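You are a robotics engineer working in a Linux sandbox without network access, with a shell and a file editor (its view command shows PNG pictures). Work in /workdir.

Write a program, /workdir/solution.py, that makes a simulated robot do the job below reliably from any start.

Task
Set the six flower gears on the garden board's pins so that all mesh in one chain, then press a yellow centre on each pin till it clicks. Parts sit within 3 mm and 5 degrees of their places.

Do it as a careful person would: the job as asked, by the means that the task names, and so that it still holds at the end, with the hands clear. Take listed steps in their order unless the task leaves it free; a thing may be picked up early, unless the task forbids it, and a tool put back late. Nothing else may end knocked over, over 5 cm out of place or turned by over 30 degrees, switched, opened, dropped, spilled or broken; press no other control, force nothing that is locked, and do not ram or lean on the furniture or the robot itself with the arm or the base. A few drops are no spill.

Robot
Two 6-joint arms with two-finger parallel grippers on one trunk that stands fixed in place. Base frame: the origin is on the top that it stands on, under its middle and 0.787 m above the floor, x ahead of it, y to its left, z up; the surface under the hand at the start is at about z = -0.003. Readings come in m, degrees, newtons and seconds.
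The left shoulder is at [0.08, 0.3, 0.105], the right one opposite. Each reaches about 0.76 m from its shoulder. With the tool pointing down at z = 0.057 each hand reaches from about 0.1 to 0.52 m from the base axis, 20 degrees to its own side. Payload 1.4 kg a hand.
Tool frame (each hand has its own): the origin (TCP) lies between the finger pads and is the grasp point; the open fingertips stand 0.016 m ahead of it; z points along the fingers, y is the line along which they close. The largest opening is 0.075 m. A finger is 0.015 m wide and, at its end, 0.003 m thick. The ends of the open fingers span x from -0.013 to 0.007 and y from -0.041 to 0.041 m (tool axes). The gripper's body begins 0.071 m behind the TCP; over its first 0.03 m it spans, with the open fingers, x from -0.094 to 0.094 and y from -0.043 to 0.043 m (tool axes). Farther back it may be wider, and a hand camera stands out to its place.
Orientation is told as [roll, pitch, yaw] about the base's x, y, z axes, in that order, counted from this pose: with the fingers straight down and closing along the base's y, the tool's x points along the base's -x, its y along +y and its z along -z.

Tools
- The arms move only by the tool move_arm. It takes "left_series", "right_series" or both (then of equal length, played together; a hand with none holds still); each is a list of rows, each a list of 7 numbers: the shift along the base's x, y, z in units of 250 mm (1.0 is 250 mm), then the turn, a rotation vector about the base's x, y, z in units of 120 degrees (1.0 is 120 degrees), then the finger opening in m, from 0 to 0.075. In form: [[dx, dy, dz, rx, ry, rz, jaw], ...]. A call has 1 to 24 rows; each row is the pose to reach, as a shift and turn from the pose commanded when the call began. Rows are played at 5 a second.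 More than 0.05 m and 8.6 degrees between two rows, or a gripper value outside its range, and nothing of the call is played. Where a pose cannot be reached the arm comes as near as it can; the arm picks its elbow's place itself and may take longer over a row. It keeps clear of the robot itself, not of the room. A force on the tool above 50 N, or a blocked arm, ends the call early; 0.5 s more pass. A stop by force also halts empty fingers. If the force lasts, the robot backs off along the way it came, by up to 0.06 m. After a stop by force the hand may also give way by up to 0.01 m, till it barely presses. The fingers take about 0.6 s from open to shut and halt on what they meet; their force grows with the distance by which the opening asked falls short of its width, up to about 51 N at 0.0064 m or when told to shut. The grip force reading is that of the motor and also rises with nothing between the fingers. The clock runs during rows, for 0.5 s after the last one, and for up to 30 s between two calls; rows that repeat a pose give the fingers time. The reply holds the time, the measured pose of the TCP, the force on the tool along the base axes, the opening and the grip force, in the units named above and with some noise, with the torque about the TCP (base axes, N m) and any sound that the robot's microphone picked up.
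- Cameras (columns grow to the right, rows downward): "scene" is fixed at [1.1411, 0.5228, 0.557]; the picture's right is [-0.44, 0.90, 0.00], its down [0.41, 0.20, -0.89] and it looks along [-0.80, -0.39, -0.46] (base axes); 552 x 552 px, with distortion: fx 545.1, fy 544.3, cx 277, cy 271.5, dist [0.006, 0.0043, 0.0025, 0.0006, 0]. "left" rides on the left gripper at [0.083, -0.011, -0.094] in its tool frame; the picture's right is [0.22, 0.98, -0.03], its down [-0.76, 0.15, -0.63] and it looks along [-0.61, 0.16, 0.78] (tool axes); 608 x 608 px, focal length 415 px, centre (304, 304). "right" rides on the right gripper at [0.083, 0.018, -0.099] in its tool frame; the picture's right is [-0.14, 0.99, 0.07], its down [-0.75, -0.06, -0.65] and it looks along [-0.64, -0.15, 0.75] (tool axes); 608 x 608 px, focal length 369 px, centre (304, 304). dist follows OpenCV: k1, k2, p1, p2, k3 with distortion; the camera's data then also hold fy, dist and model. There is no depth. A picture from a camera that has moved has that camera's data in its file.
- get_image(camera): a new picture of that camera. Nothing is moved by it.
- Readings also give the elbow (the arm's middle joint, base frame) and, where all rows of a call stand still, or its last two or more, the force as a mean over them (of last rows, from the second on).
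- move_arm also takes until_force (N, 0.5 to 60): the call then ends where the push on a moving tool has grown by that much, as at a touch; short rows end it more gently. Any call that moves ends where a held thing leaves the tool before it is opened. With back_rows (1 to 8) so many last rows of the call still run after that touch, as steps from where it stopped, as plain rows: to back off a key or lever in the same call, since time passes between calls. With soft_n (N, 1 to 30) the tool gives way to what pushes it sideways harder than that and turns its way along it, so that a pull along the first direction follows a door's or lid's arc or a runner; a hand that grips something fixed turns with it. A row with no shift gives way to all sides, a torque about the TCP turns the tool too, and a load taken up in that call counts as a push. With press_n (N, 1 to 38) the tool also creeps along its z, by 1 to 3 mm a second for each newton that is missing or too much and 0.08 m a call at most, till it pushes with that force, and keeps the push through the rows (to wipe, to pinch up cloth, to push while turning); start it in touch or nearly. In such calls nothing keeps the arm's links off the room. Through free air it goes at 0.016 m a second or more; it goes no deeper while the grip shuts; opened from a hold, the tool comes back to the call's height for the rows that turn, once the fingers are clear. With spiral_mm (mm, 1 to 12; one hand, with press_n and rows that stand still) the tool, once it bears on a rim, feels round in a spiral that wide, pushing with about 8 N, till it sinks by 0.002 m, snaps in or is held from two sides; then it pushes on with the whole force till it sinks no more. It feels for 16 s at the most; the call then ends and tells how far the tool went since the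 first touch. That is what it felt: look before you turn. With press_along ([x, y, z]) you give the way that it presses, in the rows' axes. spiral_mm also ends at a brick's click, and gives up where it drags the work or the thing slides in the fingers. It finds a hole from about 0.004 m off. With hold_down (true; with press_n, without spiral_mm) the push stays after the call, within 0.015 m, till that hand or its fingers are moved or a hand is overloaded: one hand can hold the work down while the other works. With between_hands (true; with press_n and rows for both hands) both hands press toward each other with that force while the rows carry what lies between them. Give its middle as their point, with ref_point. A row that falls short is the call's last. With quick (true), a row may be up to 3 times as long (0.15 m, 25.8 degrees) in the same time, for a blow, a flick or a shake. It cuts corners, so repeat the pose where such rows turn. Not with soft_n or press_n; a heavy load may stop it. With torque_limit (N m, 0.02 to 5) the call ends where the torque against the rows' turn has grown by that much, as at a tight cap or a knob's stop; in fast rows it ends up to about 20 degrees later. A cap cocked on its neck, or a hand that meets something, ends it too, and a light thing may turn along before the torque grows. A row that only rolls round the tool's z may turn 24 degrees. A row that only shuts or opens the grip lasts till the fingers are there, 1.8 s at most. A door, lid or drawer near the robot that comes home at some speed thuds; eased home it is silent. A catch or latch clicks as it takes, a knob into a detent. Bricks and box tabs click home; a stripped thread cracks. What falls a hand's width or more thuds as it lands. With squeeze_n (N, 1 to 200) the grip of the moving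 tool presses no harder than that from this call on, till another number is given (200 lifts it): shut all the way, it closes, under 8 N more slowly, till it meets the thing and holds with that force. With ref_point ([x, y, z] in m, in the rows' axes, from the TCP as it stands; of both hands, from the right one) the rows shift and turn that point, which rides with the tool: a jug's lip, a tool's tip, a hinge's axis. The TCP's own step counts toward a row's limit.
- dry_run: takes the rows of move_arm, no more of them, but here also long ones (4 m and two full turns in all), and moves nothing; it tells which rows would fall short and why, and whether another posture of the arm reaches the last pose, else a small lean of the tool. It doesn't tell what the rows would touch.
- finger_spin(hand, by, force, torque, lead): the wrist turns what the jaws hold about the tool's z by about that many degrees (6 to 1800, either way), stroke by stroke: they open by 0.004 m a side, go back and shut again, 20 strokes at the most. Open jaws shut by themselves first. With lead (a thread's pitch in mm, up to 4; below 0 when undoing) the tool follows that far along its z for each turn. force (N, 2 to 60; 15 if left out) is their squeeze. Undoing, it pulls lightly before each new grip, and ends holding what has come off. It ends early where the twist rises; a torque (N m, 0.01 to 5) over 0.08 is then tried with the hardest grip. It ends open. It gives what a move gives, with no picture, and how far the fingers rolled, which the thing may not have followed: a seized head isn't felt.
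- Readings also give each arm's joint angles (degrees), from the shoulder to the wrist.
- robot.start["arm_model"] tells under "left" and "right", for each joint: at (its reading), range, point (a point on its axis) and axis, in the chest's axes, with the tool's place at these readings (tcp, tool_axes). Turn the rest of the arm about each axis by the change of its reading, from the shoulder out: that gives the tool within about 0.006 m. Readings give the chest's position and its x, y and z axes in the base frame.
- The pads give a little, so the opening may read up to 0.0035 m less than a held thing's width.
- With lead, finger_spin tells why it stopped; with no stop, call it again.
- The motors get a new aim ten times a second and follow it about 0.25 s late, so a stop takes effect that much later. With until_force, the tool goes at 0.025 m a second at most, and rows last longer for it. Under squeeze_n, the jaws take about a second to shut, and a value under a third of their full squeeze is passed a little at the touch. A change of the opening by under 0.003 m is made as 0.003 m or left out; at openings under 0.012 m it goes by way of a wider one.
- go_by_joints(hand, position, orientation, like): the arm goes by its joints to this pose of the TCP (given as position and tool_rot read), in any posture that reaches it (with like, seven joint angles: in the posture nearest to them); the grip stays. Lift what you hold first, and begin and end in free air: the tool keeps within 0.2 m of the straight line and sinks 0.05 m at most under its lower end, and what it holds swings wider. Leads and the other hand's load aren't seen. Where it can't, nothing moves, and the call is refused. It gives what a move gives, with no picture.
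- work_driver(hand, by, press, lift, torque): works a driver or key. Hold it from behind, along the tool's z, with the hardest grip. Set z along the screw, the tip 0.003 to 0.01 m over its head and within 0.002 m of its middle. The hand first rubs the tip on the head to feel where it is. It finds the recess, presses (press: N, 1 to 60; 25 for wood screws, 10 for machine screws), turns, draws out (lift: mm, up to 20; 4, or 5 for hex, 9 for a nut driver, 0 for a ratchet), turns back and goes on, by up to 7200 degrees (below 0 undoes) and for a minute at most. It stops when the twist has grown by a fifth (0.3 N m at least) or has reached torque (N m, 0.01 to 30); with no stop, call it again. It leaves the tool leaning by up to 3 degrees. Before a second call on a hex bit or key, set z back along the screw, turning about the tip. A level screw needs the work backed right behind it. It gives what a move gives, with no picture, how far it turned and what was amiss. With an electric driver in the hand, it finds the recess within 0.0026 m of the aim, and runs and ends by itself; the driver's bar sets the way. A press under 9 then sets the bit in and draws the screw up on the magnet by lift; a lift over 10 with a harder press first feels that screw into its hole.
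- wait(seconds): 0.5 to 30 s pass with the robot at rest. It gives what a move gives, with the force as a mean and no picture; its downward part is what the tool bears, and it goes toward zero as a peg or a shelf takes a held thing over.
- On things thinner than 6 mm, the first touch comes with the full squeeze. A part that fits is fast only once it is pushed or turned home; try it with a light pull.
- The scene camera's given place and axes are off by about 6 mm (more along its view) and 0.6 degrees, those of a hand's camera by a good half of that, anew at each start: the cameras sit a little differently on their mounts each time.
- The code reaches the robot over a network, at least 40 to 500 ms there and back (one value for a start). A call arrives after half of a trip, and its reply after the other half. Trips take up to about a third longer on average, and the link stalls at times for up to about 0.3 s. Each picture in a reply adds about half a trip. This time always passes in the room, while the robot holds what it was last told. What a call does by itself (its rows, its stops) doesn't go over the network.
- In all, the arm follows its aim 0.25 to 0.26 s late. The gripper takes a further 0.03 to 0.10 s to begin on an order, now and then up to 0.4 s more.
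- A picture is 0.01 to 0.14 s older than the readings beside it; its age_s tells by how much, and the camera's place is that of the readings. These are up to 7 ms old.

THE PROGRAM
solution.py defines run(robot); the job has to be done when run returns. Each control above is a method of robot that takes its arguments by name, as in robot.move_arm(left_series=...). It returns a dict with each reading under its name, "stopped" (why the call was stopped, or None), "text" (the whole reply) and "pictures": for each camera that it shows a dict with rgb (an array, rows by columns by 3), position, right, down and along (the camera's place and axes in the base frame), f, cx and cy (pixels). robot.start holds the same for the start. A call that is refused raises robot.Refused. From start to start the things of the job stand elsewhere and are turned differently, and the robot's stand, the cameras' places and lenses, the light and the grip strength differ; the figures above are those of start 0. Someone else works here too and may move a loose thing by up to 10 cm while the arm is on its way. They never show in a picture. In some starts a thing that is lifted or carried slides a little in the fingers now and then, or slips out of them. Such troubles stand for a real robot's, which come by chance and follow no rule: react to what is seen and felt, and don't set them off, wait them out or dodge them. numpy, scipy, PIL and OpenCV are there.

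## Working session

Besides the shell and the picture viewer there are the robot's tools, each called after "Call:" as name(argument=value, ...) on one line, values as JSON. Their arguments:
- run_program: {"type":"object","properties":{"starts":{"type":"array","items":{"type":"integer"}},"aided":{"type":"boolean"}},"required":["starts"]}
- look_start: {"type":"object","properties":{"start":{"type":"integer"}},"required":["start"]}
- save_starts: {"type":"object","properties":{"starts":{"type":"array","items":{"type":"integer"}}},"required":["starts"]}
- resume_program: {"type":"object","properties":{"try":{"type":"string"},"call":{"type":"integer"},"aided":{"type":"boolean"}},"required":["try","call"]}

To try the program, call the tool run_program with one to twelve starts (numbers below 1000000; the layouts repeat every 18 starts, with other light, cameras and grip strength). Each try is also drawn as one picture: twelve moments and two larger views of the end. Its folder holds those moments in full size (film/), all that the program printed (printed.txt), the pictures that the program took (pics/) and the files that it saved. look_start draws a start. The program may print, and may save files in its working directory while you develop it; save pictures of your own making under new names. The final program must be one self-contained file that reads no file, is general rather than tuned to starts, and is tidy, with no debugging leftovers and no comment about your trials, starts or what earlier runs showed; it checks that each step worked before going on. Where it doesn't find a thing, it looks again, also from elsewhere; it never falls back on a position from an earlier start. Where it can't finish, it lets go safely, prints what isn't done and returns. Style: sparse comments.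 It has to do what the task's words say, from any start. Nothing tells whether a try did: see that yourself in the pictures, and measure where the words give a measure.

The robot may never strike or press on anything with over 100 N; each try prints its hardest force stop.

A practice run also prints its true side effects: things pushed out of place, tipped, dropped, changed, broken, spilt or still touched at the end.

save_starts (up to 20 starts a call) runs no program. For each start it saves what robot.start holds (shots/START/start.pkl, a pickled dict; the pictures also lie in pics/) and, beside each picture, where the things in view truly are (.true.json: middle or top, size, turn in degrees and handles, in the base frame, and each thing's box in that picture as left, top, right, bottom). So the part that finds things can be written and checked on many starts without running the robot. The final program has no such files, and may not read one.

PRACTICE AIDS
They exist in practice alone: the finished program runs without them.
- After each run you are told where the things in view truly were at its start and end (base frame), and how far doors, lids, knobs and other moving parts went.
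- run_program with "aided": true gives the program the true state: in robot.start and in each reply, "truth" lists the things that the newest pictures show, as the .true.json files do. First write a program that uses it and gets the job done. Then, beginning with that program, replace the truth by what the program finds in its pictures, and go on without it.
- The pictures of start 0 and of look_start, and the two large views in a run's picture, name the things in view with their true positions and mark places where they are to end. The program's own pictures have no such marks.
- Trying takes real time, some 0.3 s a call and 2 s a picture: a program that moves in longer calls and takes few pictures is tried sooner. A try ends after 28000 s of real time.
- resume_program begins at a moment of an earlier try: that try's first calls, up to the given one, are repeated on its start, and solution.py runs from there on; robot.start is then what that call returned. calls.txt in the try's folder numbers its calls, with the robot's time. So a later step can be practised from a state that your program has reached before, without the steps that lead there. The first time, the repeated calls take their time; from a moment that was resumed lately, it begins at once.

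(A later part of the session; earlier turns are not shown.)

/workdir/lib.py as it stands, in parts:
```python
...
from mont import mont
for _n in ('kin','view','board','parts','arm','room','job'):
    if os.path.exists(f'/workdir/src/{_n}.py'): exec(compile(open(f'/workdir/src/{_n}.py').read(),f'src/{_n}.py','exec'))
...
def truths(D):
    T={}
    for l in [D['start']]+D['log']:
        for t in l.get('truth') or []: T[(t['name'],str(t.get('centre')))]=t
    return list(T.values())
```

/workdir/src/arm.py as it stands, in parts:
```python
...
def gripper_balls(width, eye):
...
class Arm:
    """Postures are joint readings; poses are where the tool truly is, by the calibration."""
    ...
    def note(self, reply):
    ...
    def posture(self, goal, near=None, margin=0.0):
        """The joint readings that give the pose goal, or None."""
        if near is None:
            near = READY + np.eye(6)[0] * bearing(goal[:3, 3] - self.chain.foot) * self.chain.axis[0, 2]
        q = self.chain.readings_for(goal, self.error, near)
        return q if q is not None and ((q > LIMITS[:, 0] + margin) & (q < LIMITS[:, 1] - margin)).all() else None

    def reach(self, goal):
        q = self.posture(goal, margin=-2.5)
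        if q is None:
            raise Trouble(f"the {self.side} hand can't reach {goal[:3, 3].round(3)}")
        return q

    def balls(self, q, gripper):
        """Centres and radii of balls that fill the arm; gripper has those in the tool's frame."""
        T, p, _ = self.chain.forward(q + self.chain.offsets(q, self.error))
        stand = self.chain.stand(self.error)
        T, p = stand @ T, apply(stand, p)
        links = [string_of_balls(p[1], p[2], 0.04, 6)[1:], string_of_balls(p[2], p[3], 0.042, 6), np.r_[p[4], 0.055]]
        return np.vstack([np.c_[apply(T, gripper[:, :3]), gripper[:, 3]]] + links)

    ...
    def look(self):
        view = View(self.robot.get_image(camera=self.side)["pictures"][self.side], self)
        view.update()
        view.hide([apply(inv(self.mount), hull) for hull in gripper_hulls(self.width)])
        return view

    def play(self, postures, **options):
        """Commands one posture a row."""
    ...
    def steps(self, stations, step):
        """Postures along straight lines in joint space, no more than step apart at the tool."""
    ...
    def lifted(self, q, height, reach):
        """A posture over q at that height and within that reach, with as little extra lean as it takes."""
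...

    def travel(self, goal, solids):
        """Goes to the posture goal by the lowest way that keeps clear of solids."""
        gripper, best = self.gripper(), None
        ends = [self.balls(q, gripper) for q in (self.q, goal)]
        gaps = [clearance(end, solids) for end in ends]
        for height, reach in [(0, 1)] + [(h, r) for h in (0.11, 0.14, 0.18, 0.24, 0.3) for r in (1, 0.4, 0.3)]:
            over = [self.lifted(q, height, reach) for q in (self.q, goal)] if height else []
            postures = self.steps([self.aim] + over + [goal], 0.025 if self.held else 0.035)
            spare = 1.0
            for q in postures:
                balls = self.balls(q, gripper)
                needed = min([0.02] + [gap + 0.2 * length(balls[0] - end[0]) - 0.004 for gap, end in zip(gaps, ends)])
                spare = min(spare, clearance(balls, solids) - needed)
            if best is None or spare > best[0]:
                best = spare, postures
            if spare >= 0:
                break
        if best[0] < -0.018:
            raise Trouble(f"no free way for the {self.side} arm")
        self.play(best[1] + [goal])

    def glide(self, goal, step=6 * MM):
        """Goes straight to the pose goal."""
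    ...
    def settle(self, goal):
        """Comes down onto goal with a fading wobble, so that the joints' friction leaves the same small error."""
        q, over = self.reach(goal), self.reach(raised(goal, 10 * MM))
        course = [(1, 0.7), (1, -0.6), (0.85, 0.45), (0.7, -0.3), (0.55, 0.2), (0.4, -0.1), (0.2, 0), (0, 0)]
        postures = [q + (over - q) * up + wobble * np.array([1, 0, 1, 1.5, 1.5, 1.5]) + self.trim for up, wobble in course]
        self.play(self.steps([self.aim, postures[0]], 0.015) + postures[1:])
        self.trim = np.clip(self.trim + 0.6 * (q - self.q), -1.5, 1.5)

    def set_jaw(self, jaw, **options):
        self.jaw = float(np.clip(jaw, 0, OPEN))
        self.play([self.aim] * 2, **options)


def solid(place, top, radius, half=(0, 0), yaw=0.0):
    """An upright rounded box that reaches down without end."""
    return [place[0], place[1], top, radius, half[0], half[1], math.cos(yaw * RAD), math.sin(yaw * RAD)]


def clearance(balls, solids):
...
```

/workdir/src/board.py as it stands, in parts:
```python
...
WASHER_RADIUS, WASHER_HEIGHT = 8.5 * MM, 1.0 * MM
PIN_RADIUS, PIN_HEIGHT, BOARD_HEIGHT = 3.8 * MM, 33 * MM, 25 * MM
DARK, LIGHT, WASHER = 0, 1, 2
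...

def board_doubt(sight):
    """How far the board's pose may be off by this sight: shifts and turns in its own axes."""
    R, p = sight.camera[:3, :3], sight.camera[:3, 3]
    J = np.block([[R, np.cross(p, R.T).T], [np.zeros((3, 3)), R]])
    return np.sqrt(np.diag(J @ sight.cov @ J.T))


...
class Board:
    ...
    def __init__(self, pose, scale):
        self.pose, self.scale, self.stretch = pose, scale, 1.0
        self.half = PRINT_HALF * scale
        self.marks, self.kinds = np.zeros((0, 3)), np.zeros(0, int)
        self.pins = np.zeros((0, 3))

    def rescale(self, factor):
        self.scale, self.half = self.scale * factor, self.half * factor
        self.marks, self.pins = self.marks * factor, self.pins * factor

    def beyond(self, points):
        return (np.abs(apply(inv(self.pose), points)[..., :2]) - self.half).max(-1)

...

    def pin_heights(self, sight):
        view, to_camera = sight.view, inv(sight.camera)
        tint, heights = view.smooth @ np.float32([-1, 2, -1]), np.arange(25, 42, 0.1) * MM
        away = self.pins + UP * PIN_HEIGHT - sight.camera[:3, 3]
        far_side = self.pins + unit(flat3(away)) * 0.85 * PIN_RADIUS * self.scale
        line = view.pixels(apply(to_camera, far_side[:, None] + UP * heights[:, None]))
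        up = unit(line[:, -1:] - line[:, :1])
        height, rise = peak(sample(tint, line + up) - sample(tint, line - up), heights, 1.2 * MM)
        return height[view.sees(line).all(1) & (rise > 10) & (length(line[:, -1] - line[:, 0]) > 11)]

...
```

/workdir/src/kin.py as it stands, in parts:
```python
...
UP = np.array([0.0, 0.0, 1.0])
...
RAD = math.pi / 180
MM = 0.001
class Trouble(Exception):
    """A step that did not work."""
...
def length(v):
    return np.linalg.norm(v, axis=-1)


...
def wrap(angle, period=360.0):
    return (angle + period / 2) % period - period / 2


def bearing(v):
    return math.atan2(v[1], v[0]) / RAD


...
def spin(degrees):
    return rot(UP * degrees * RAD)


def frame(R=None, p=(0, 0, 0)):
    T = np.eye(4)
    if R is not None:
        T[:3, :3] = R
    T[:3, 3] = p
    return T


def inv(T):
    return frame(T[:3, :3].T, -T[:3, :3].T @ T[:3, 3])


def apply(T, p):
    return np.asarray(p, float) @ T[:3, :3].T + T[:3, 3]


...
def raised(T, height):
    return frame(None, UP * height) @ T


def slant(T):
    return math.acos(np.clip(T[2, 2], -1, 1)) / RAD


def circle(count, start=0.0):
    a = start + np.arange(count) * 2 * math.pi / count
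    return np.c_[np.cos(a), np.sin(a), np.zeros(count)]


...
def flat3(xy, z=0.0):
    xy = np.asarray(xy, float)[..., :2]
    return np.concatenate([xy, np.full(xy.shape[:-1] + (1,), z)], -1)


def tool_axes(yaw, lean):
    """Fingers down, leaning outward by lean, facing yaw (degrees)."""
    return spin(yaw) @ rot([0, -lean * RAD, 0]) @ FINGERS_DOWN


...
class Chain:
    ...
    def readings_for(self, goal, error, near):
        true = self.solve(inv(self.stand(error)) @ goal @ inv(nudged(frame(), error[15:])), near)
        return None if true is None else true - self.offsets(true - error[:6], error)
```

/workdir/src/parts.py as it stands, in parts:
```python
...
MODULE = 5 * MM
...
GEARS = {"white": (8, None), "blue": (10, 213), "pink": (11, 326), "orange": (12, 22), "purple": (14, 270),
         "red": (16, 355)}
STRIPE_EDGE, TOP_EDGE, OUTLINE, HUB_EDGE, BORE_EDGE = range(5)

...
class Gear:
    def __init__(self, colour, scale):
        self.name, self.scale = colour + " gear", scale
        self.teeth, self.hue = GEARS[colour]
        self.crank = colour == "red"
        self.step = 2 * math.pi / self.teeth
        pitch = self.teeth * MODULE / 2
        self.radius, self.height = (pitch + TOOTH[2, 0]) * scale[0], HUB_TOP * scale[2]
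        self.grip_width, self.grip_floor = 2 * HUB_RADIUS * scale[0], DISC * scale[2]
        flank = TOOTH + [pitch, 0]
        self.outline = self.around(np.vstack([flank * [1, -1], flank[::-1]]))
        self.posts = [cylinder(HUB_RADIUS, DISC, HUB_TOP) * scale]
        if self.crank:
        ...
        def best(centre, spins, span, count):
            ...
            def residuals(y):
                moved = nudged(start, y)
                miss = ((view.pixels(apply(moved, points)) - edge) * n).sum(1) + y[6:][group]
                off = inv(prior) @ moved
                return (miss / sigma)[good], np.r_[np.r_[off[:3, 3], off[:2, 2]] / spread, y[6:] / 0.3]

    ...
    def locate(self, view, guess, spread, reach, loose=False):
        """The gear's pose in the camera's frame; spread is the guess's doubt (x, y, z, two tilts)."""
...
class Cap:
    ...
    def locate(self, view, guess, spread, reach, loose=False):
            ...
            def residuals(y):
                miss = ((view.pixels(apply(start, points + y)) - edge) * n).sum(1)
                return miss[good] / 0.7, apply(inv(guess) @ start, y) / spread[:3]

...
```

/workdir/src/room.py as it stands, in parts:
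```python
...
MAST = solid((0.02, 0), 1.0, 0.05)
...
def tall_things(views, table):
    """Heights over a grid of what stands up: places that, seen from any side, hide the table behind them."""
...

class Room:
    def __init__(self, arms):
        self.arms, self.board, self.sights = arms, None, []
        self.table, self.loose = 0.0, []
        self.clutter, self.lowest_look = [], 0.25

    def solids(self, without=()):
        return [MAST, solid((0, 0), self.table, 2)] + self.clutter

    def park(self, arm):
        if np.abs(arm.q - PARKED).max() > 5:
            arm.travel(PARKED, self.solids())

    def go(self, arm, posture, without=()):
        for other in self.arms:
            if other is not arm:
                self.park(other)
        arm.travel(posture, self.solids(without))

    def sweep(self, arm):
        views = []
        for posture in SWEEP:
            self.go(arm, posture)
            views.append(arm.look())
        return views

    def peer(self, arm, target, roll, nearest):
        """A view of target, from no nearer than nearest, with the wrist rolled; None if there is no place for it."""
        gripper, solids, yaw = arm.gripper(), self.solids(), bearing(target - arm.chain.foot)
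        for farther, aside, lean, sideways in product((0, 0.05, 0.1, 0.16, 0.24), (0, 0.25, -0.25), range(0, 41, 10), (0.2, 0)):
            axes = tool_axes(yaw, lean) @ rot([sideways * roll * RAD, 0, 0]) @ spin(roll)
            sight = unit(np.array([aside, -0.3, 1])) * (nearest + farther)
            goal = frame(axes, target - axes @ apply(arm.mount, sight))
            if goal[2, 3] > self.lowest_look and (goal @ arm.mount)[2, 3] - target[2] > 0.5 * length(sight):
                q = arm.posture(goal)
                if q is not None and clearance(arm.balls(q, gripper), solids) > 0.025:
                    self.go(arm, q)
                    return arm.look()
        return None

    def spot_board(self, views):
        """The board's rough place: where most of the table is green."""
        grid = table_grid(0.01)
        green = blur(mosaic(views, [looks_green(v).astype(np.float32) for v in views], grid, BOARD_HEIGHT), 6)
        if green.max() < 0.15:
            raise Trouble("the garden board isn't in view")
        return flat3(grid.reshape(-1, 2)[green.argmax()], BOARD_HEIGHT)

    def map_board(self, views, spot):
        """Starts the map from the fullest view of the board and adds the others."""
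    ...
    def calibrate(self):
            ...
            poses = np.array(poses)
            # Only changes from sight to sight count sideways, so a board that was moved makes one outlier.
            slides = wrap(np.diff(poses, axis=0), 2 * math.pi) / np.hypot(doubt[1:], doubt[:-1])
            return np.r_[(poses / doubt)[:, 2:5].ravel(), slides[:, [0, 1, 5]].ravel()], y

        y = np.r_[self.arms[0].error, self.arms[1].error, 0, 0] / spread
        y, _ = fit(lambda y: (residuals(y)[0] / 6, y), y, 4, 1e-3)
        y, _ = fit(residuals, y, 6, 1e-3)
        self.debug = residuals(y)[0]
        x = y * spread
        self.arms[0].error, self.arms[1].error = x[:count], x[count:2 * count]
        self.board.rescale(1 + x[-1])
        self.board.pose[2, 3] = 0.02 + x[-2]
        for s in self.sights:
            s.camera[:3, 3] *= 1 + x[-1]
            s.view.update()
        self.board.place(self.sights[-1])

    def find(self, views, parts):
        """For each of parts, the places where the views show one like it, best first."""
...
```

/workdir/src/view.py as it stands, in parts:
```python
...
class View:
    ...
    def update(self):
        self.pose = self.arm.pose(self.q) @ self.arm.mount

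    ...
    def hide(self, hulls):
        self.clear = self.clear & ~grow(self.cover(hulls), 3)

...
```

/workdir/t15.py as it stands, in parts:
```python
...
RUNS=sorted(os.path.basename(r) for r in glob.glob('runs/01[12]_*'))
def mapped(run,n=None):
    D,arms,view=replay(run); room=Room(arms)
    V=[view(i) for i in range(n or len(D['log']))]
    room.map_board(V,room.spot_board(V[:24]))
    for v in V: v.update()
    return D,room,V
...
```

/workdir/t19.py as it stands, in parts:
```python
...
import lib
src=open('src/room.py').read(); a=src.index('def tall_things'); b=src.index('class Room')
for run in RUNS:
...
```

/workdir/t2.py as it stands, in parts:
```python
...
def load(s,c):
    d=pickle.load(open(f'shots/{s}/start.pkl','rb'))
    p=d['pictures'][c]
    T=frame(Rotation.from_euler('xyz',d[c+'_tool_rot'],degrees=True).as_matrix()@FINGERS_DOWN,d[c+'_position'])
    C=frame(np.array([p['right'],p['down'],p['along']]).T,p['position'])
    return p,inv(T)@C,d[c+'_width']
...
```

View /workdir/start0/pics/000_scene.png

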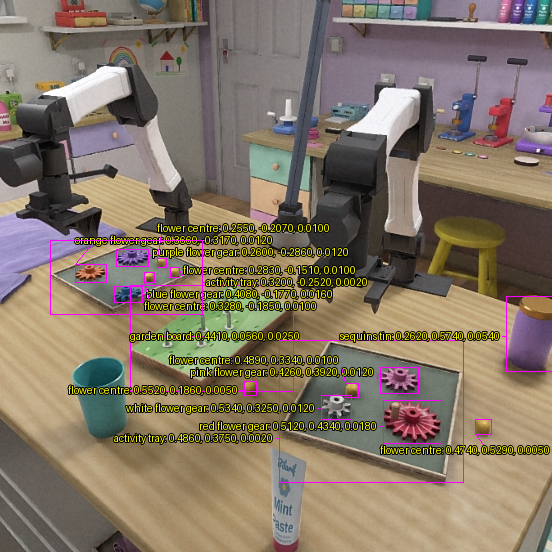

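```bash
cd /workdir && cat t15.py t18.py t20.py dump.py; for i in 0 1 8; do python dump.py $i; done; ls runs
```

```text
from lib import *
RUNS=sorted(os.path.basename(r) for r in glob.glob('runs/01[12]_*'))
def mapped(run,n=None):
    D,arms,view=replay(run); room=Room(arms)
    V=[view(i) for i in range(n or len(D['log']))]
    room.map_board(V,room.spot_board(V[:24]))
    for v in V: v.update()
    return D,room,V
if __name__=='__main__':
  for run in RUNS:
    t0=time.time(); D,room,V=mapped(run); b=room.board
    t=[t for t in truths(D) if t['name']=='garden board'][-1]
    w=b.kinds==WASHER; b.pins=flat3(b.marks[w & (np.abs(b.marks[:,1])<0.05)])
    H=np.concatenate([b.pin_heights(s) for s in room.sights])
    print(run,'t%.0f'%(time.time()-t0),'sights',[sum(s.view.arm is a for s in room.sights) for a in room.arms],'of',sum(b.share_seen(v)>0.3 for v in V),'scale',round(b.scale/t['size'][0]*.3,4),'pos',(b.pose[:3,3]-[*t['centre'][:2],t['foot_top_z'][1]-t['size'][2]*33/58])*1000,'res',room.debug.std().round(2),'washers',b.votes[w],np.bincount(b.kinds),'H',len(H),round(np.median(H)/t['size'][2]*58,1))
from t15 import *
def cached(run):
    f=f'v/map_{run}.pkl'
    if not os.path.exists(f):
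        D,room,V=mapped(run); pickle.dump(([a.error for a in room.arms],vars(room.board)),open(f,'wb'))
    E,B=pickle.load(open(f,'rb')); D,arms,view=replay(run); room=Room(arms)
    for a,e in zip(arms,E): a.error=e
    room.board=Board(frame(),1); vars(room.board).update(B); room.table=room.board.pose[2,3]-0.025
    return D,room,[view(i) for i in range(len(D['log']))]
if __name__=='__main__':
  ims=[]
  for run in RUNS:
    D,room,V=cached(run); t0=time.time()
    grid,H,G=tall_things(V,room.table); print(run,time.time()-t0)
    im=np.clip(np.exp(np.minimum(G,6))-25,0,255).astype('uint8')//2
    im[H>0]=cv2.applyColorMap((H/0.24*255).astype('uint8'),cv2.COLORMAP_JET)[...,::-1][H>0]
    im=cv2.resize(im,None,fx=3,fy=3,interpolation=0)
    for t in truths(D):
        if 'size' in t and t['size'][2]>0.065: cv2.circle(im,tuple(((t['centre'][:2]-grid[0,0])/0.008*3+1).astype(int)),16,(255,255,255),1)
    ims.append(im)
  mont(ims,'v/a.png',4,None,RUNS)
from t18 import *
for run in RUNS[2:]:
    D,room,V=cached(run); T=truths(D); t0=time.time()
    sc=np.array([room.board.scale]*2+[[t for t in T if t['name']=='garden board'][0]['size'][2]/0.058])
    parts=[Gear(c,sc) for c in GEARS]+[Cap(sc)]
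    R=room.find(V,parts); o=[]
    for p,r in zip(parts,R):
        tt=np.array([t['centre'][:2] for t in T if t['name'].startswith(p.name.split()[0]+' flower' if isinstance(p,Gear) else 'flower')])
        sh=room.board.pose[:2,3]-[t for t in T if t['name']=='garden board'][0]['centre'][:2]
        d=[length(tt+sh-f.pose[:2,3]).min()*1000 for f in r]
        o.append(p.name[:3]+' '+' '.join('%.2f%s'%(f.quality,'/%d'%x if x<30 else 'X') for f,x in zip(r,d) if f.quality>.4))
    print(run,'%.0fs'%(time.time()-t0),' | '.join(o))
import pickle, json, numpy as np,sys
def things(s):
    T={}
    for c in ('scene','left','right'):
        for t in json.load(open(f'shots/{s}/pics/000_{c}.true.json'))['things']:
            T[(t['name'],str(t.get('centre')))]=t
    return list(T.values())
if __name__=='__main__':
  for s in map(int,sys.argv[1:]):
    d=pickle.load(open(f'shots/{s}/start.pkl','rb'))
    print('---',s,d['pictures']['scene']['position'],d['pictures']['scene']['f'],[ (d['pictures'][c]['f'],'dist' in d['pictures'][c]) for c in ('left','right')], d['left_position'], d['right_position'],d['left_tool_rot'][2],d['right_tool_rot'][2])
    o=[]
    for t in things(s):
        if 'size' not in t: print('   ',t); continue
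        n=t['name']
        if n=='garden board': print('  ',n,t['centre'],t['size'],t['yaw'],t['foot_top_z'])
        elif 'gear' in n: o.append(f"{n[:3]}({t['centre'][0]:.2f},{t['centre'][1]:.2f},d{t['size'][0]*1000:.0f}{',t%d'%t['tilt'] if t['tilt'] else ''})")
        elif n=='flower centre': o.append(f"c({t['centre'][0]:.2f},{t['centre'][1]:.2f}{',t%d'%t['tilt'] if t['tilt'] else ''})")
        elif n=='activity tray': pass
        else: o.append(f"{n}({t['centre'][0]:.2f},{t['centre'][1]:.2f},h{t['size'][2]})")
    print('  ',' '.join(o))
--- 0 [1.1411 0.5228 0.557 ] 545.1 [(414.9, False), (369.1, False)] [0.3951, 0.2961, 0.1155] [0.3968, -0.2952, 0.1209] 0.1 0.0
   garden board [0.441, 0.056, 0.025] [0.28, 0.159, 0.057] -7.0 [-0.003, 0.053]
   red(0.51,0.43,d82) blu(0.41,-0.18,d54,t9) ora(0.37,-0.32,d64) whi(0.53,0.33,d45) pin(0.43,0.39,d58) pur(0.26,-0.29,d73) c(0.47,0.53) c(0.55,0.19) c(0.49,0.33) c(0.33,-0.18) c(0.28,-0.15) c(0.26,-0.21) sequins tin(0.26,0.57,h0.114)
--- 1 [1.1181 1.0499 0.6696] 752.4 [(427.3, False), (422.5, False)] [0.3978, 0.296, 0.1191] [0.3963, -0.2958, 0.1245] 0.0 0.1
   garden board [0.462, 0.067, 0.024] [0.277, 0.157, 0.055] -1.0 [-0.003, 0.052]
   red(0.45,0.44,d82) blu(0.53,-0.08,d54) ora(0.43,-0.29,d63) whi(0.42,0.31,d45) pin(0.36,0.44,d58) pur(0.32,-0.28,d72) c(0.43,0.36) c(0.34,0.56) c(0.32,0.34) c(0.36,-0.22) c(0.38,-0.17) c(0.33,-0.13) toothpaste tube(0.20,0.15,h0.14)
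--- 8 [1.1791 0.5931 0.5246] 544.8 [(350.1, False), (420.5, False)] [0.3959, 0.2955, 0.1147] [0.397, -0.2958, 0.1199] 0.1 0.2
   garden board [0.457, 0.129, 0.025] [0.291, 0.165, 0.055] 173.0 [-0.002, 0.052]
   red(0.59,0.53,d86) blu(0.47,-0.14,d57) ora(0.43,-0.24,d66) whi(0.58,0.43,d47) pin(0.45,0.53,d60) pur(0.31,-0.22,d76) c(0.49,0.39) c(0.53,0.36) c(0.47,0.43) c(0.41,-0.13) c(0.41,-0.07) c(0.32,-0.16) shampoo bottle(0.22,0.12,h0.17)
002_start15
004_start0
005_start2
009_start13
009_start27
009_start4
009_start7
010_start0
010_start13
010_start9
011_start1
011_start8
012_start19
012_start22
012_start23
012_start26
012_start29
012_start33
```

```bash
cd /workdir && python - <<'E'
import re
s=open('src/room.py').read()
s=s.replace('''class Room:
    def __init__(self, arms):
        self.arms, self.board, self.sights = arms, None, []
        self.table, self.loose = 0.0, []
        self.clutter, self.lowest_look = [], 0.25

    def solids(self, without=()):
        return [MAST, solid((0, 0), self.table, 2)] + self.clutter
''','''def part_solids(part, pose):
    hulls = [apply(pose, hull) for hull in part.hulls()]
    return [solid(h.mean(0), h[:, 2].max(), length((h - h.mean(0))[:, :2]).max()) for h in hulls]


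class Item:
    """A gear or centre: pose is where it lies, seat is its pose on the board once it is on a pin."""

    def __init__(self, part, pose):
        self.part, self.pose, self.seat = part, pose, None


class Room:
    def __init__(self, arms):
        self.arms, self.board, self.sights = arms, None, []
        self.table, self.items = 0.0, []
        self.clutter, self.lowest_look = [], 0.25

    def solids(self, without=()):
        board, found = self.board, [MAST, solid((0, 0), self.table - 0.003, 2)] + self.clutter
        if board:
            found.append(solid(board.pose[:, 3], board.pose[2, 3], 0.004, board.half, bearing(board.pose[:, 0])))
            found += [solid(p, p[2] + board.pin_height, PIN_RADIUS) for p in apply(board.pose, board.pins)]
        for item in self.items:
            pose = item.pose if item.seat is None else board.pose @ item.seat
            if pose is not None and item not in without:
                found += part_solids(item.part, pose)
        return found
''')
s=s.replace('''                if q is not None and clearance(arm.balls(q, gripper), solids) > 0.025:
                    self.go(arm, q)
                    return arm.look()
''','''                if q is not None and clearance(arm.balls(q, gripper), solids) > 0.03 and arm.route(q, solids):
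                    self.go(arm, q)
                    return arm.look()
''')
s=s.replace("        self.debug = residuals(y)[0]\n","        dbg('calibrate', len(self.sights), residuals(y)[0].std())\n")
s+='''
    def survey(self):
        for arm in self.arms:
            arm.play(arm.steps([arm.aim, arm.lifted(arm.q, 0.2, 1), arm.lifted(arm.q, 0.3, 1)], 0.035))
        views = self.sweep(self.arms[0]) + self.sweep(self.arms[1])
        spot = self.spot_board(views)
        views += filter(None, [self.peer(arm, spot, roll, 0.33) for arm in self.arms[::-1] for roll in (-100, -65, 65, 100)])
        self.map_board(views, spot)
        board = self.board
        board.choose_pins(self.sights)
        self.table = board.pose[2, 3] - BOARD_HEIGHT * board.pin_height / PIN_HEIGHT
        for view in views:
            view.update()
        self.gears, self.cap = [Gear(colour, board.part_scale()) for colour in board.colours], Cap(board.part_scale())
        *gears, caps = self.find(views, self.gears + [self.cap])
        dbg('found', [[round(f.quality, 2) for f in found[:8]] for found in gears + [caps]])
        self.items = [Item(gear, found[0].pose) for gear, found in zip(self.gears, gears) if found and found[0].quality > 0.5]
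        caps = [c for c in caps if c.quality > 0.55 and all(length((c.pose - g.pose)[:2, 3]) > g.part.radius for g in self.items)]
        self.items += [Item(self.cap, c.pose) for c in caps[:len(board.pins)]]
        self.find_clutter(views)

    def find_clutter(self, views):
        grid, heights = tall_things(views, self.table)
        cells = flat3(grid)
        known = self.board.beyond(cells) < 0.012
        for item in self.items:
            known |= length(cells - flat3(item.pose[:3, 3])) < item.part.radius + 0.015
        for arm in self.arms:
            known |= length(cells - arm.chain.foot) < 0.09
        count, labels = cv2.connectedComponents(((heights > 0) & ~known).astype(np.uint8))
        self.clutter, self.lowest_look = [], 0.1
        for cell in (labels == k for k in range(1, count)):
            centre, size, angle = cv2.minAreaRect(grid[cell].astype(np.float32))
            if cell.sum() >= 4:
                self.clutter.append(solid(centre, self.table + np.percentile(heights[cell], 70), 0.006, np.array(size) / 2, angle))
        dbg('clutter', np.round(self.clutter, 2)[:, [0, 1, 2, 4, 5]].tolist() if self.clutter else '')
'''
open('src/room.py','w').write(s)

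s=open('src/arm.py').read()
s=s.replace('''    def travel(self, goal, solids):
        """Goes to the posture goal by the lowest way that keeps clear of solids."""''','''    def route(self, goal, solids):
        """The lowest way to the posture goal that keeps clear of solids, or None."""''')
s=s.replace('''        if best[0] < -0.018:
            raise Trouble(f"no free way for the {self.side} arm")
        self.play(best[1] + [goal])
''','''        return best[1] if best[0] > -0.018 else None

    def travel(self, goal, solids):
        postures = self.route(goal, solids)
        if postures is None:
            raise Trouble(f"no free way for the {self.side} arm")
        self.play(postures + [goal])
''')
open('src/arm.py','w').write(s)

s=open('src/board.py').read()
s=s.replace("self.pose, self.scale, self.stretch = pose, scale, 1.0","self.pose, self.scale, self.pin_height = pose, scale, PIN_HEIGHT")
s=s.replace("        self.pins = np.zeros((0, 3))\n","        self.pins, self.colours = np.zeros((0, 3)), []\n")
s=s.replace("        self.marks, self.pins = self.marks * factor, self.pins * factor\n","        self.marks, self.pins, self.pin_height = self.marks * factor, self.pins * factor, self.pin_height * factor\n")
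s=s.replace('''    def pin_heights(self, sight):''','''    def choose_pins(self, sights):
        """Takes the pins from the map and gives each the gear that its neighbours' distances call for, in chain order."""
        votes = self.votes * (self.kinds == WASHER) * (np.abs(self.marks[:, 1]) < 0.67 * self.half[1])
        if (votes > 0).sum() < len(GEARS):
            raise Trouble("not all pins of the board are in view")
        pins = flat3(self.marks[np.argsort(-votes)[:len(GEARS)]])
        pins = pins[np.argsort(pins[:, 0])]

        def misfit(colours):
            return np.abs(length(np.diff(pins, axis=0)) - self.scale * mesh_distances(colours)).max()

        colours = min(permutations(GEARS), key=misfit)
        if misfit(colours) > 1.2 * MM:
            raise Trouble("the gears don't fit the pins as they were seen")
        order = -1 if colours[0] == CRANKED else 1
        self.pins, self.colours = pins[::order], colours[::order]
        heights = np.concatenate([self.pin_heights(sight) for sight in sights])
        self.pin_height = np.median(heights) if len(heights) > 3 else PIN_HEIGHT * self.scale
        dbg('pins', self.colours, misfit(colours) / MM, len(heights), self.scale, self.part_scale().round(3).tolist())

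    def part_scale(self):
        across = length(np.diff(self.pins, axis=0)).sum() / mesh_distances(self.colours).sum()
        return np.array([across, across, self.pin_height / PIN_HEIGHT])

    def pin_heights(self, sight):''')
s=s.replace('''def board_doubt(sight):''','''def mesh_distances(colours):
    teeth = np.array([GEARS[colour][0] for colour in colours])
    return (teeth[1:] + teeth[:-1]) * MODULE / 2


def board_doubt(sight):''')
s=s.replace("3.8 * MM, 33 * MM, 25 * MM","3.8 * MM, 32.8 * MM, 25 * MM")
open('src/board.py','w').write(s)
s=open('src/parts.py').read()
s=s.replace('STRIPE_EDGE, TOP_EDGE, OUTLINE, HUB_EDGE, BORE_EDGE = range(5)','CRANKED = "red"\nSTRIPE_EDGE, TOP_EDGE, OUTLINE, HUB_EDGE, BORE_EDGE = range(5)')
s=s.replace('colour == "red"','colour == CRANKED')
open('src/parts.py','w').write(s)
s=open('lib.py').read()
s=s.replace("for _n in","VERB=[1]\ndef dbg(*a):\n    if VERB[0]: print(*[round(x,3) if isinstance(x,float) else x for x in a])\nfor _n in",1)
open('lib.py','w').write(s)
E
cat > t23.py <<'E'
from t15 import *
for run in RUNS:
    VERB[0]=0
    D,room,V=mapped(run); VERB[0]=1; b=room.board
    t=[t for t in truths(D) if t['name']=='garden board'][-1]
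    b.choose_pins(room.sights); print('  ',run,np.array(t['size'])/[.3,.17,.058],(b.pins[:,:2]/b.scale*1000).round(0).tolist())
E
python t23.py
```

```text
pins ('purple', 'pink', 'white', 'orange', 'blue', 'red') 0.052 7 0.929 [0.929, 0.929, 0.964]
   011_start1 [0.92 0.92 0.95] [[-103.0, 34.0], [-67.0, -17.0], [-28.0, 11.0], [7.0, -25.0], [48.0, 12.0], [98.0, -30.0]]
pins ('purple', 'pink', 'white', 'orange', 'blue', 'red') 0.237 6 0.979 [0.977, 0.977, 0.935]
   011_start8 [0.97 0.97 0.95] [[103.0, -34.0], [67.0, 17.0], [28.0, -10.0], [-7.0, 25.0], [-48.0, -12.0], [-98.0, 30.0]]
pins ('purple', 'pink', 'white', 'orange', 'blue', 'red') 0.085 39 0.924 [0.923, 0.923, 0.945]
   012_start19 [0.92 0.92 0.95] [[-103.0, 34.0], [-67.0, -17.0], [-28.0, 11.0], [7.0, -25.0], [48.0, 12.0], [98.0, -30.0]]
pins ('purple', 'pink', 'white', 'orange', 'blue', 'red') 0.071 17 1.057 [1.056, 1.056, 0.981]
   012_start22 [1.06 1.06 0.98] [[103.0, -34.0], [67.0, 17.0], [28.0, -10.0], [-7.0, 25.0], [-48.0, -12.0], [-98.0, 30.0]]
pins ('purple', 'pink', 'white', 'orange', 'blue', 'red') 0.183 14 1.036 [1.034, 1.034, 0.939]
   012_start23 [1.03 1.04 0.93] [[-103.0, 34.0], [-67.0, -17.0], [-28.0, 10.0], [7.0, -25.0], [48.0, 12.0], [98.0, -30.0]]
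pins ('purple', 'pink', 'white', 'orange', 'blue', 'red') 0.114 24 0.971 [0.969, 0.969, 0.94]
   012_start26 [0.97 0.97 0.95] [[103.0, -34.0], [67.0, 17.0], [28.0, -10.0], [-8.0, 25.0], [-48.0, -12.0], [-98.0, 30.0]]
pins ('purple', 'pink', 'white', 'orange', 'blue', 'red') 0.056 23 1.018 [1.017, 1.017, 0.93]
   012_start29 [1.02 1.02 0.93] [[-102.0, 34.0], [-67.0, -17.0], [-28.0, 10.0], [8.0, -25.0], [48.0, 12.0], [98.0, -30.0]]
pins ('purple', 'pink', 'white', 'orange', 'blue', 'red') 0.108 7 0.948 [0.947, 0.947, 1.055]
   012_start33 [0.95 0.95 1.05] [[-103.0, 34.0], [-67.0, -17.0], [-28.0, 10.0], [7.0, -25.0], [48.0, 12.0], [98.0, -30.0]]
```

```bash
cd /workdir && cat > src/job.py <<'E'


# ---------------------------------------------------------------- the job

PAD, FINGERTIPS = np.array([-1.5, 0, 11]) * MM, np.array([[-7, 0, 16.5], [5.3, 0, 16.1]]) * MM
JAW_PLAY, TIP_GAP = 16 * MM, 2 * MM


def hold_on(part, yaw, lean):
    """The tool's pose on a part, in the part's frame."""
    axes = tool_axes(yaw, lean)
    return frame(axes, flat3(-axes @ PAD, part.grip_floor + TIP_GAP - (FINGERTIPS @ axes[2]).min()))


def backed(pose, distance):
    return pose @ frame(None, -UP * distance)


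class Job:
    def __init__(self, robot):
        self.arms = [Arm(robot, "left"), Arm(robot, "right")]
        self.room = Room(self.arms)
        self.gears = {}

    def seats(self, part, pin):
        """The poses on the board in which part may sit at that pin."""
        pins, step, phase = self.room.board.pins, 15.0, 0.0
        height = WASHER_HEIGHT + (self.gears[pin].part.height if isinstance(part, Cap) else 0)
        if isinstance(part, Gear) and pin - 1 in self.gears:
            neighbour, line, step = self.gears[pin - 1], bearing(pins[pin] - pins[pin - 1]), part.step / RAD
            phase = line + 180 + step * (0.5 - (bearing(neighbour.seat[:, 0]) - line) * RAD / neighbour.part.step)
        return [frame(spin(phase + a), pins[pin] + UP * height) for a in np.arange(0, 359, step)]

    def spare_room(self, arm, goal, lift, part, solids):
        """The arm's clearance at goal; minus one where it can't reach that pose and lift from it."""
        q = arm.posture(raised(goal, lift), margin=2)
        q = None if q is None else arm.posture(goal, q, 2)
        return -1 if q is None else clearance(arm.balls(q, gripper_balls(part.grip_width + JAW_PLAY, arm.mount)), solids)

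    def best_seat(self, arm, part, hold, pin, solids):
        board, options = self.room.board, []
        for seat in self.seats(part, pin):
            goal = board.pose @ seat @ hold
            aside = abs(wrap(bearing(goal[:, 1]) - 90 - bearing(goal[:3, 3] - arm.chain.foot)))
            options.append((aside, goal, seat))
        best = math.inf, None
        for aside, goal, seat in sorted(options, key=lambda o: o[0]):
            if aside < 100 and 0.2 * aside < best[0]:
                spare = self.spare_room(arm, goal, board.pin_height - seat[2, 3] + 14 * MM, part, solids)
                cost = 0.2 * aside + 3 * max(8 - spare / MM, 0)
                if spare > 1.5 * MM and cost < best[0]:
                    best = cost, seat
        return best

    def plan(self, item, pin):
        """The arm and the hold that best serve both to pick item up and to set it on pin."""
        part, solids, best = item.part, self.room.solids([item]), (math.inf, None, None)
        around_item, around_pin = solids + part_solids(part, item.pose)[2:], self.room.solids([item, self.gears.get(pin)])
        if pin in self.gears:
            around_pin += part_solids(self.gears[pin].part, self.room.board.pose @ self.gears[pin].seat)[::2]
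        options = product(self.arms, range(0, 50, 5), range(-90, 91, 15))
        for arm, lean, aside in sorted(options, key=lambda o: o[1] + 0.15 * abs(o[2])):
            cost = lean + 0.15 * abs(aside) + 20 * length(item.pose[:3, 3] - arm.chain.foot)
            if cost < best[0]:
                hold = hold_on(part, bearing(item.pose[:3, 3] - arm.chain.foot) + aside - bearing(item.pose[:, 0]), lean)
                spare = self.spare_room(arm, item.pose @ hold, 25 * MM, part, around_item)
                cost += 3 * max(8 - spare / MM, 0)
                if spare > 0 and cost < best[0]:
                    cost += self.best_seat(arm, part, hold, pin, around_pin)[0]
                    if cost < best[0]:
                        best = cost, arm, hold
                        dbg.plan = (arm.side, lean, aside, round(spare / MM), round(cost))
        if best[1] is None:
            raise Trouble(f"no hand can bring the {part.name} to its pin")
        dbg('plan', part.name, dbg.plan)
        return best[1:]

    def see_item(self, arm, item, reach, loose):
        view = arm.look()
        spread = [reach, reach, 4 * MM] + [0.15 if loose else 0.03] * 2
        match = item.part.locate(view, inv(view.pose) @ item.pose, spread, reach, loose)
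        dbg('see', view.number, match and (round(match.quality, 2), ((view.pose @ match.pose - item.pose)[:3, 3] / MM).round(1).tolist(), round(((view.pose @ match.pose)[2, 3] - self.room.table) / MM, 1), round(slant(view.pose @ match.pose), 1)))
        if not match or match.quality < 0.5:
            return False
        item.pose = view.pose @ match.pose
        dbg.note(view, part=item.part.name, in_camera=match.pose)
        if slant(item.pose) < 3:
            item.pose = frame(spin(bearing(item.pose[:, 0])), item.pose[:3, 3])
        return True

    def see_grip(self, arm, view):
        match = arm.held.locate(view, inv(arm.mount) @ arm.grip, [3 * MM, 3 * MM, 2 * MM, 0.02, 0.02], 5 * MM)
        dbg('grip', view.number, match and (round(match.quality, 2), ((arm.mount @ match.pose - arm.grip)[:3, 3] / MM).round(1).tolist(), round((arm.mount @ match.pose)[1, 3] / MM, 2), round(slant(inv(arm.grip) @ arm.mount @ match.pose), 1)))
        if not match or match.quality < 0.4:
            raise Trouble(f"the {arm.held.name} isn't seen in the hand")
        dbg.note(view, part=arm.held.name, in_camera=match.pose)
        arm.grip = arm.mount @ match.pose

    def see_board(self, arm, view):
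        """The board's pose as this view has it."""
        board = self.room.board
        guess = inv(board.pose) @ view.pose
        view.hide([apply(inv(guess) @ i.seat, h) for i in self.room.items if i.seat is not None for h in i.part.hulls()])
        if arm.held:
            view.hide([apply(inv(arm.mount) @ arm.grip, h) for h in arm.held.hulls()])
        sight = board.locate(view, guess)
        seen = view.pose @ inv(sight.camera)
        dbg('board', len(sight.seen), len(sight.uv), (board_doubt(sight)[:3] / MM).round(2).tolist(), ((guess - sight.camera)[:3, 3] / MM).round(1).tolist(), round(slant(seen), 1))
        if len(sight.seen) < max(5, 0.5 * len(sight.uv)):
            raise Trouble("the board isn't where it was")
        dbg.note(view, camera=sight.camera)
        board.place(sight)
        return seen

    def pick(self, item, pin):
        room, part = self.room, item.part
        arm, hold = self.plan(item, pin)
        arm.jaw = part.grip_width + JAW_PLAY
        room.go(arm, arm.reach(backed(item.pose @ hold, 50 * MM)))
        if not self.see_item(arm, item, 16 * MM, True):
            raise Trouble(f"the {part.name} isn't where it was")
        arm.settle(backed(item.pose @ hold, 20 * MM))
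        self.see_item(arm, item, 5 * MM, False)
        goal = item.pose @ hold
        arm.glide(goal)
        dbg('down', ((arm.pose() - goal)[:3, 3] / MM).round(1).tolist())
        self.see_item(arm, item, 5 * MM, False)
        arm.set_jaw(0)
        dbg('width', arm.width / MM, part.grip_width / MM)
        if abs(arm.width - part.grip_width + 1.5 * MM) > 4 * MM:
            arm.set_jaw(part.grip_width + JAW_PLAY)
            arm.glide(backed(goal, 30 * MM))
            raise Trouble(f"the {part.name} wasn't gripped")
        arm.held, arm.grip, item.pose = part, inv(arm.pose()) @ item.pose, None
        self.see_grip(arm, arm.look())
        arm.glide(raised(goal, 25 * MM))
        self.see_grip(arm, arm.look())
        return arm

    def put(self, arm, item, pin):
        room, board, part = self.room, self.room.board, item.part
        solids = room.solids([self.gears.get(pin)])
        if pin in self.gears:
            solids += part_solids(self.gears[pin].part, board.pose @ self.gears[pin].seat)[::2]
        seat = self.best_seat(arm, part, inv(arm.grip), pin, solids)[1]
        if seat is None:
            raise Trouble("no seat")
        rise = board.pin_height - seat[2, 3]
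        room.go(arm, arm.reach(raised(board.pose @ seat @ inv(arm.grip), rise + 12 * MM)))

        def observe():
            view = arm.look()
            self.see_grip(arm, view)
            dbg.note(view, seat=seat, pin=pin)
            place = self.see_board(arm, view) @ seat
            off = inv(place) @ arm.pose() @ arm.grip
            dbg('OFF', (off[:3, 3] / MM).round(1).tolist(), round(bearing(off[:, 0]), 1), round(slant(off), 1), arm.load[:3].tolist())
            return place @ inv(arm.grip), off

        for attempt in range(5):
            goal, off = observe()
            if attempt and length(off[:2, 3]) < 0.8 * MM:
                break
            arm.settle(raised(goal, rise + 4 * MM))
        if isinstance(part, Gear):
            arm.glide(raised(goal, rise - 12 * MM), 4 * MM)
            goal, off = observe()
            if off[2, 3] > rise - 5 * MM:
                arm.play([arm.reach(frame(None, d * r * MM) @ raised(goal, rise - 12 * MM)) + arm.trim for r in (3, 5, 7) for d in circle(8)])
                goal, off = observe()
            arm.glide(raised(goal, -5 * MM), 4 * MM)
            goal, off = observe()
        else:
            for depth in (0, 10, 20, 30, 45, 60):
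                arm.play(arm.steps([arm.aim, arm.chain.readings_for(raised(goal, -depth * MM), arm.error, arm.q) + arm.trim], 4 * MM) + [arm.chain.readings_for(raised(goal, -depth * MM), arm.error, arm.q) + arm.trim] * 2)
                dbg('press', depth, 'click' in arm.reply['text'])
                _, off = observe()
                if 'click' in arm.reply['text']:
                    break
            arm.play(arm.steps([arm.aim, arm.reach(goal) + arm.trim], 8 * MM))
        arm.set_jaw(part.grip_width + JAW_PLAY)
        arm.held, item.seat = None, seat
        arm.glide(raised(goal, rise + 10 * MM))
        view = arm.look()
        match = part.locate(view, inv(view.pose) @ board.pose @ seat, [5 * MM] * 3 + [0.03] * 2, 6 * MM)
        off = inv(self.see_board(arm, view) @ seat) @ view.pose @ match.pose
        dbg.note(view, seat=seat, pin=pin, part=part.name, in_camera=match.pose, released=True)
        dbg('SEATED', view.number, round(match.quality, 2), (off[:3, 3] / MM).round(1).tolist(), round(bearing(off[:, 0]), 1), round(slant(off), 1))
        if isinstance(part, Gear):
            item.seat, self.gears[pin] = seat @ frame(spin(bearing(off[:, 0]))), item

    def work(self):
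        room = self.room
        room.survey()
        for pin, gear in enumerate(room.gears):
            item = next(i for i in room.items if i.part is gear)
            self.put(self.pick(item, pin), item, pin)
        for pin in range(len(room.gears)):
            for item in [i for i in room.items if i.seat is None and i.pose is not None]:
                try:
                    self.plan(item, pin)
                except Trouble:
                    continue
                self.put(self.pick(item, pin), item, pin)
                break
        for arm in self.arms:
            room.park(arm)


def run(robot):
    job = Job(robot)
    dbg.job = job
    job.work()
E
cat > src/log.py <<'E'


import pickle, traceback, time as _time, zlib
LOG, MOVES, LINES = [], [], []
class Tap:
    def __init__(s,robot): s.r=robot; s.start=robot.start; s.Refused=robot.Refused; s.n=0; s.time=0
    def get_image(s,**k):
        s.n+=1; s.last=s.r.get_image(**k); return s.last
    def move_arm(s,**k):
        s.n+=1; r=s.r.move_arm(**k); s.time=r['time']; return r
    def __getattr__(s,n):
        s.n+=1; return getattr(s.r,n)
def dbg(*a):
    LINES.append('%d %.0f '%(dbg.tap.n,dbg.tap.time)+' '.join(str(round(float(x),3) if isinstance(x,float) else x) for x in a).replace('np.float64',''))
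dbg.note=lambda view,**k: view.log.update(k)
_look,_play,_run=Arm.look,Arm.play,run
def look(self):
    v=_look(self); r=self.robot.last; pic=dict(r['pictures'][self.side])
    pic['rgb']=cv2.imencode('.png',np.ascontiguousarray(pic['rgb'],np.uint8),[cv2.IMWRITE_PNG_COMPRESSION,1])[1]
    v.log=dict(side=self.side,q=self.q,pic=pic,truth=r.get('truth'),width=self.width,call=self.robot.n,error=self.error,mount=self.mount,
        tag='/'.join(f.name for f in traceback.extract_stack()[-4:-1]),held=self.held and self.held.name,grip=self.grip)
    v.number=len(LOG); LOG.append(v.log); return v
def play(self,postures,**k):
    try: return _play(self,postures,**k)
    finally: MOVES.append(dict(side=self.side,aim=self.aim,q=self.q,load=self.load,call=self.robot.n,rows=len(postures),jaw=self.jaw,
        reply={a:b for a,b in self.reply.items() if a not in('pictures','truth','arm_model')},tag='/'.join(f.name for f in traceback.extract_stack()[-4:-1])))
Arm.look,Arm.play=look,play
def run(robot):
    dbg.tap=Tap(robot); t0=_time.process_time()
    try: _run(dbg.tap)
    except Exception: dbg(traceback.format_exc()); print(traceback.format_exc()[-400:])
    finally:
        b=dbg.job.room.board; dbg('cpu',_time.process_time()-t0,'pictures',len(LOG))
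        open('dbg.txt','w').write('\n'.join(LINES)+'\n')
        pickle.dump(dict(start=robot.start,log=LOG,moves=MOVES,board=b and vars(b)),open('log.pkl','wb'))
E
cat > build.sh <<'E'
#!/bin/bash
# build.sh dev [extra] : with logging ; build.sh final : clean
cd /workdir
F="src/kin.py src/view.py src/board.py src/parts.py src/arm.py src/room.py src/job.py"
if [ "$1" = final ]; then cat $F | grep -vE '^\s*dbg[(.]' > solution.py; else cat $F $2 src/log.py > solution.py; fi
python -m py_compile solution.py && wc -l solution.py
E
chmod +x build.sh; ./build.sh dev; df -h /workdir | tail -1; du -sh runs; ls runs/012_start19 runs/012_start19/pics | head -20
```

```text
1573 solution.py
/dev/vda        252G  3.5G   78G   5% /
1.1G	runs
runs/012_start19:
calls.txt
film
film.png
log.pkl
pics
printed.txt
solution.py

runs/012_start19/pics:
000_left.json
000_left.png
000_right.json
000_right.png
000_scene.json
000_scene.png
008_left.json
008_left.png
010_left.json
010_left.png
```

Call:
run_program(starts=[0,4], aided=true)

```text
start 0: the program ran to its end; ended at 150 s after 75 calls; force stops 0; side effects: none; picture: runs/013_start0/film.png
truly, at the start (base frame, m): garden board middle [0.441, 0.056, 0.025], turned -7.0 degrees; red flower gear middle [0.512, 0.434, 0.018], turned -70.0 degrees; blue flower gear middle [0.408, -0.177, 0.016], turned 124.0 degrees; orange flower gear middle [0.366, -0.317, 0.012], turned -30.0 degrees; white flower gear middle [0.534, 0.325, 0.012], turned 171.0 degrees; pink flower gear middle [0.426, 0.392, 0.012], turned -128.0 degrees; purple flower gear middle [0.26, -0.286, 0.012], turned 81.0 degrees; flower centre middle [0.474, 0.529, 0.005], turned -89.0 degrees; flower centre middle [0.552, 0.186, 0.005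], turned 139.0 degrees; flower centre middle [0.489, 0.334, 0.01], turned 9.0 degrees; flower centre middle [0.328, -0.185, 0.01], turned -51.0 degrees; flower centre middle [0.283, -0.151, 0.01], turned 174.0 degrees; flower centre middle [0.255, -0.207, 0.01], turned -47.0 degrees; activity tray middle [0.32, -0.252, 0.002], turned -104.0 degrees; activity tray middle [0.486, 0.375, 0.002], turned -86.0 degrees; sequins tin middle [0.262, 0.574, 0.054], turned -4.0 degrees
truly, at the end (base frame, m): garden board middle [0.441, 0.056, 0.025], turned -7.0 degrees; red flower gear middle [0.512, 0.434, 0.018], turned -70.0 degrees; blue flower gear middle [0.408, -0.177, 0.016], turned 124.0 degrees; orange flower gear middle [0.366, -0.317, 0.012], turned -30.0 degrees; white flower gear middle [0.534, 0.325, 0.012], turned 171.0 degrees; pink flower gear middle [0.426, 0.392, 0.012], turned -128.0 degrees; purple flower gear middle [0.26, -0.286, 0.012], turned 81.0 degrees; flower centre middle [0.474, 0.529, 0.005], turned -89.0 degrees; flower centre middle [0.552, 0.186, 0.005], turned 139.0 degrees; flower centre middle [0.489, 0.334, 0.01], turned 9.0 degrees; flower centre middle [0.328, -0.185, 0.01], turned -51.0 degrees; flower centre middle [0.283, -0.151, 0.01], turned 174.0 degrees; flower centre middle [0.255, -0.207, 0.01], turned -47.0 degrees; activity tray middle [0.32, -0.252, 0.002], turned -104.0 degrees; sequins tin middle [0.262, 0.574, 0.054], turned -4.0 degrees; activity tray middle [0.486, 0.375, 0.002], turned -86.0 degrees
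el
    self.play(postures + [goal])
    ~~~~~~~~~^^^^^^^^^^^^^^^^^^^
  File "solution.py", line 1562, in play
    try: return _play(self,postures,**k)
                ~~~~~^^^^^^^^^^^^^^^^^^^
  File "solution.py", line 982, in play
    raise Trouble(f"the {self.side} hand was stopped: {why}")
<run_path>.Trouble: the right hand was stopped: right hand out of reach, approached as far as the arm can

start 4: the program ran to its end; ended at 220 s after 122 calls; force stops 0; side effects: none; picture: runs/013_start4/film.png
truly, at the start (base frame, m): garden board middle [0.296, -0.028, 0.021], turned 79.0 degrees; red flower gear middle [0.21, -0.362, 0.014], turned -153.0 degrees; blue flower gear middle [0.3, 0.234, 0.007], turned -119.0 degrees; orange flower gear middle [0.353, 0.348, 0.007], turned 150.0 degrees; white flower gear middle [0.208, -0.228, 0.007], turned 89.0 degrees; pink flower gear middle [0.305, -0.332, 0.007], turned -149.0 degrees; purple flower gear middle [0.462, 0.315, 0.007], turned -99.0 degrees; flower centre middle [0.229, -0.473, 0.0], turned -124.0 degrees; flower centre middle [0.297, -0.271, 0.005], turned -64.0 degrees; flower centre middle [0.351, -0.289, 0.005], turned 101.0 degrees; flower centre middle [0.403, 0.264, 0.005], turned 36.0 degrees; flower centre middle [0.36, 0.191, 0.005], turned 150.0 degrees; flower centre middle [0.448, 0.185, 0.005], turned 138.0 degrees; activity tray middle [0.4, 0.28, -0.002], turned 76.0 degrees; activity tray middle [0.255, -0.329, -0.002], turned 77.0 degrees; model tower middle [0.643, 0.426, 0.077], turned -131.0 degrees
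truly, at the end (base frame, m): garden board middle [0.296, -0.028, 0.021], turned 79.0 degrees; red flower gear middle [0.21, -0.362, 0.014], turned -153.0 degrees; blue flower gear middle [0.3, 0.234, 0.007], turned -119.0 degrees; orange flower gear middle [0.353, 0.348, 0.007], turned 150.0 degrees; white flower gear middle [0.208, -0.228, 0.007], turned 89.0 degrees; pink flower gear middle [0.291, 0.045, 0.027], turned -73.0 degrees; purple flower gear middle [0.351, 0.072, 0.027], turned -143.0 degrees; flower centre middle [0.229, -0.473, 0.0], turned -124.0 degrees; flower centre middle [0.297, -0.271, 0.005], turned -64.0 degrees; flower centre middle [0.351, -0.289, 0.005], turned 101.0 degrees; flower centre middle [0.403, 0.264, 0.005], turned 36.0 degrees; flower centre middle [0.36, 0.191, 0.005], turned 150.0 degrees; flower centre middle [0.448, 0.185, 0.005], turned 138.0 degrees; activity tray middle [0.255, -0.329, -0.002], turned 77.0 degrees; activity tray middle [0.4, 0.28, -0.002], turned 76.0 degrees; purple pyjama top middle [0.363, 0.657, -0.006], its own corners (two of the hem, then the upper outer ends) [[0.57, 0.417, -0.006], [0.66, 0.77, -0.005], [0.307, 0.954, -0.005], [0.173, 0.422, -0.005]], the middle of its top edge [0.146, 0.712, -0.006], 100% lying open
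~~~~~~~~~^^^^^^^^^^^^^^^^^^^^^^^^^^^^^^^^^^^^^^^^^^^^^^^^^^^^^^^^^^^
  File "solution.py", line 1562, in play
    try: return _play(self,postures,**k)
                ~~~~~^^^^^^^^^^^^^^^^^^^
  File "solution.py", line 982, in play
    raise Trouble(f"the {self.side} hand was stopped: {why}")
<run_path>.Trouble: the right hand was stopped: right hand out of reach, approached as far as the arm can
```

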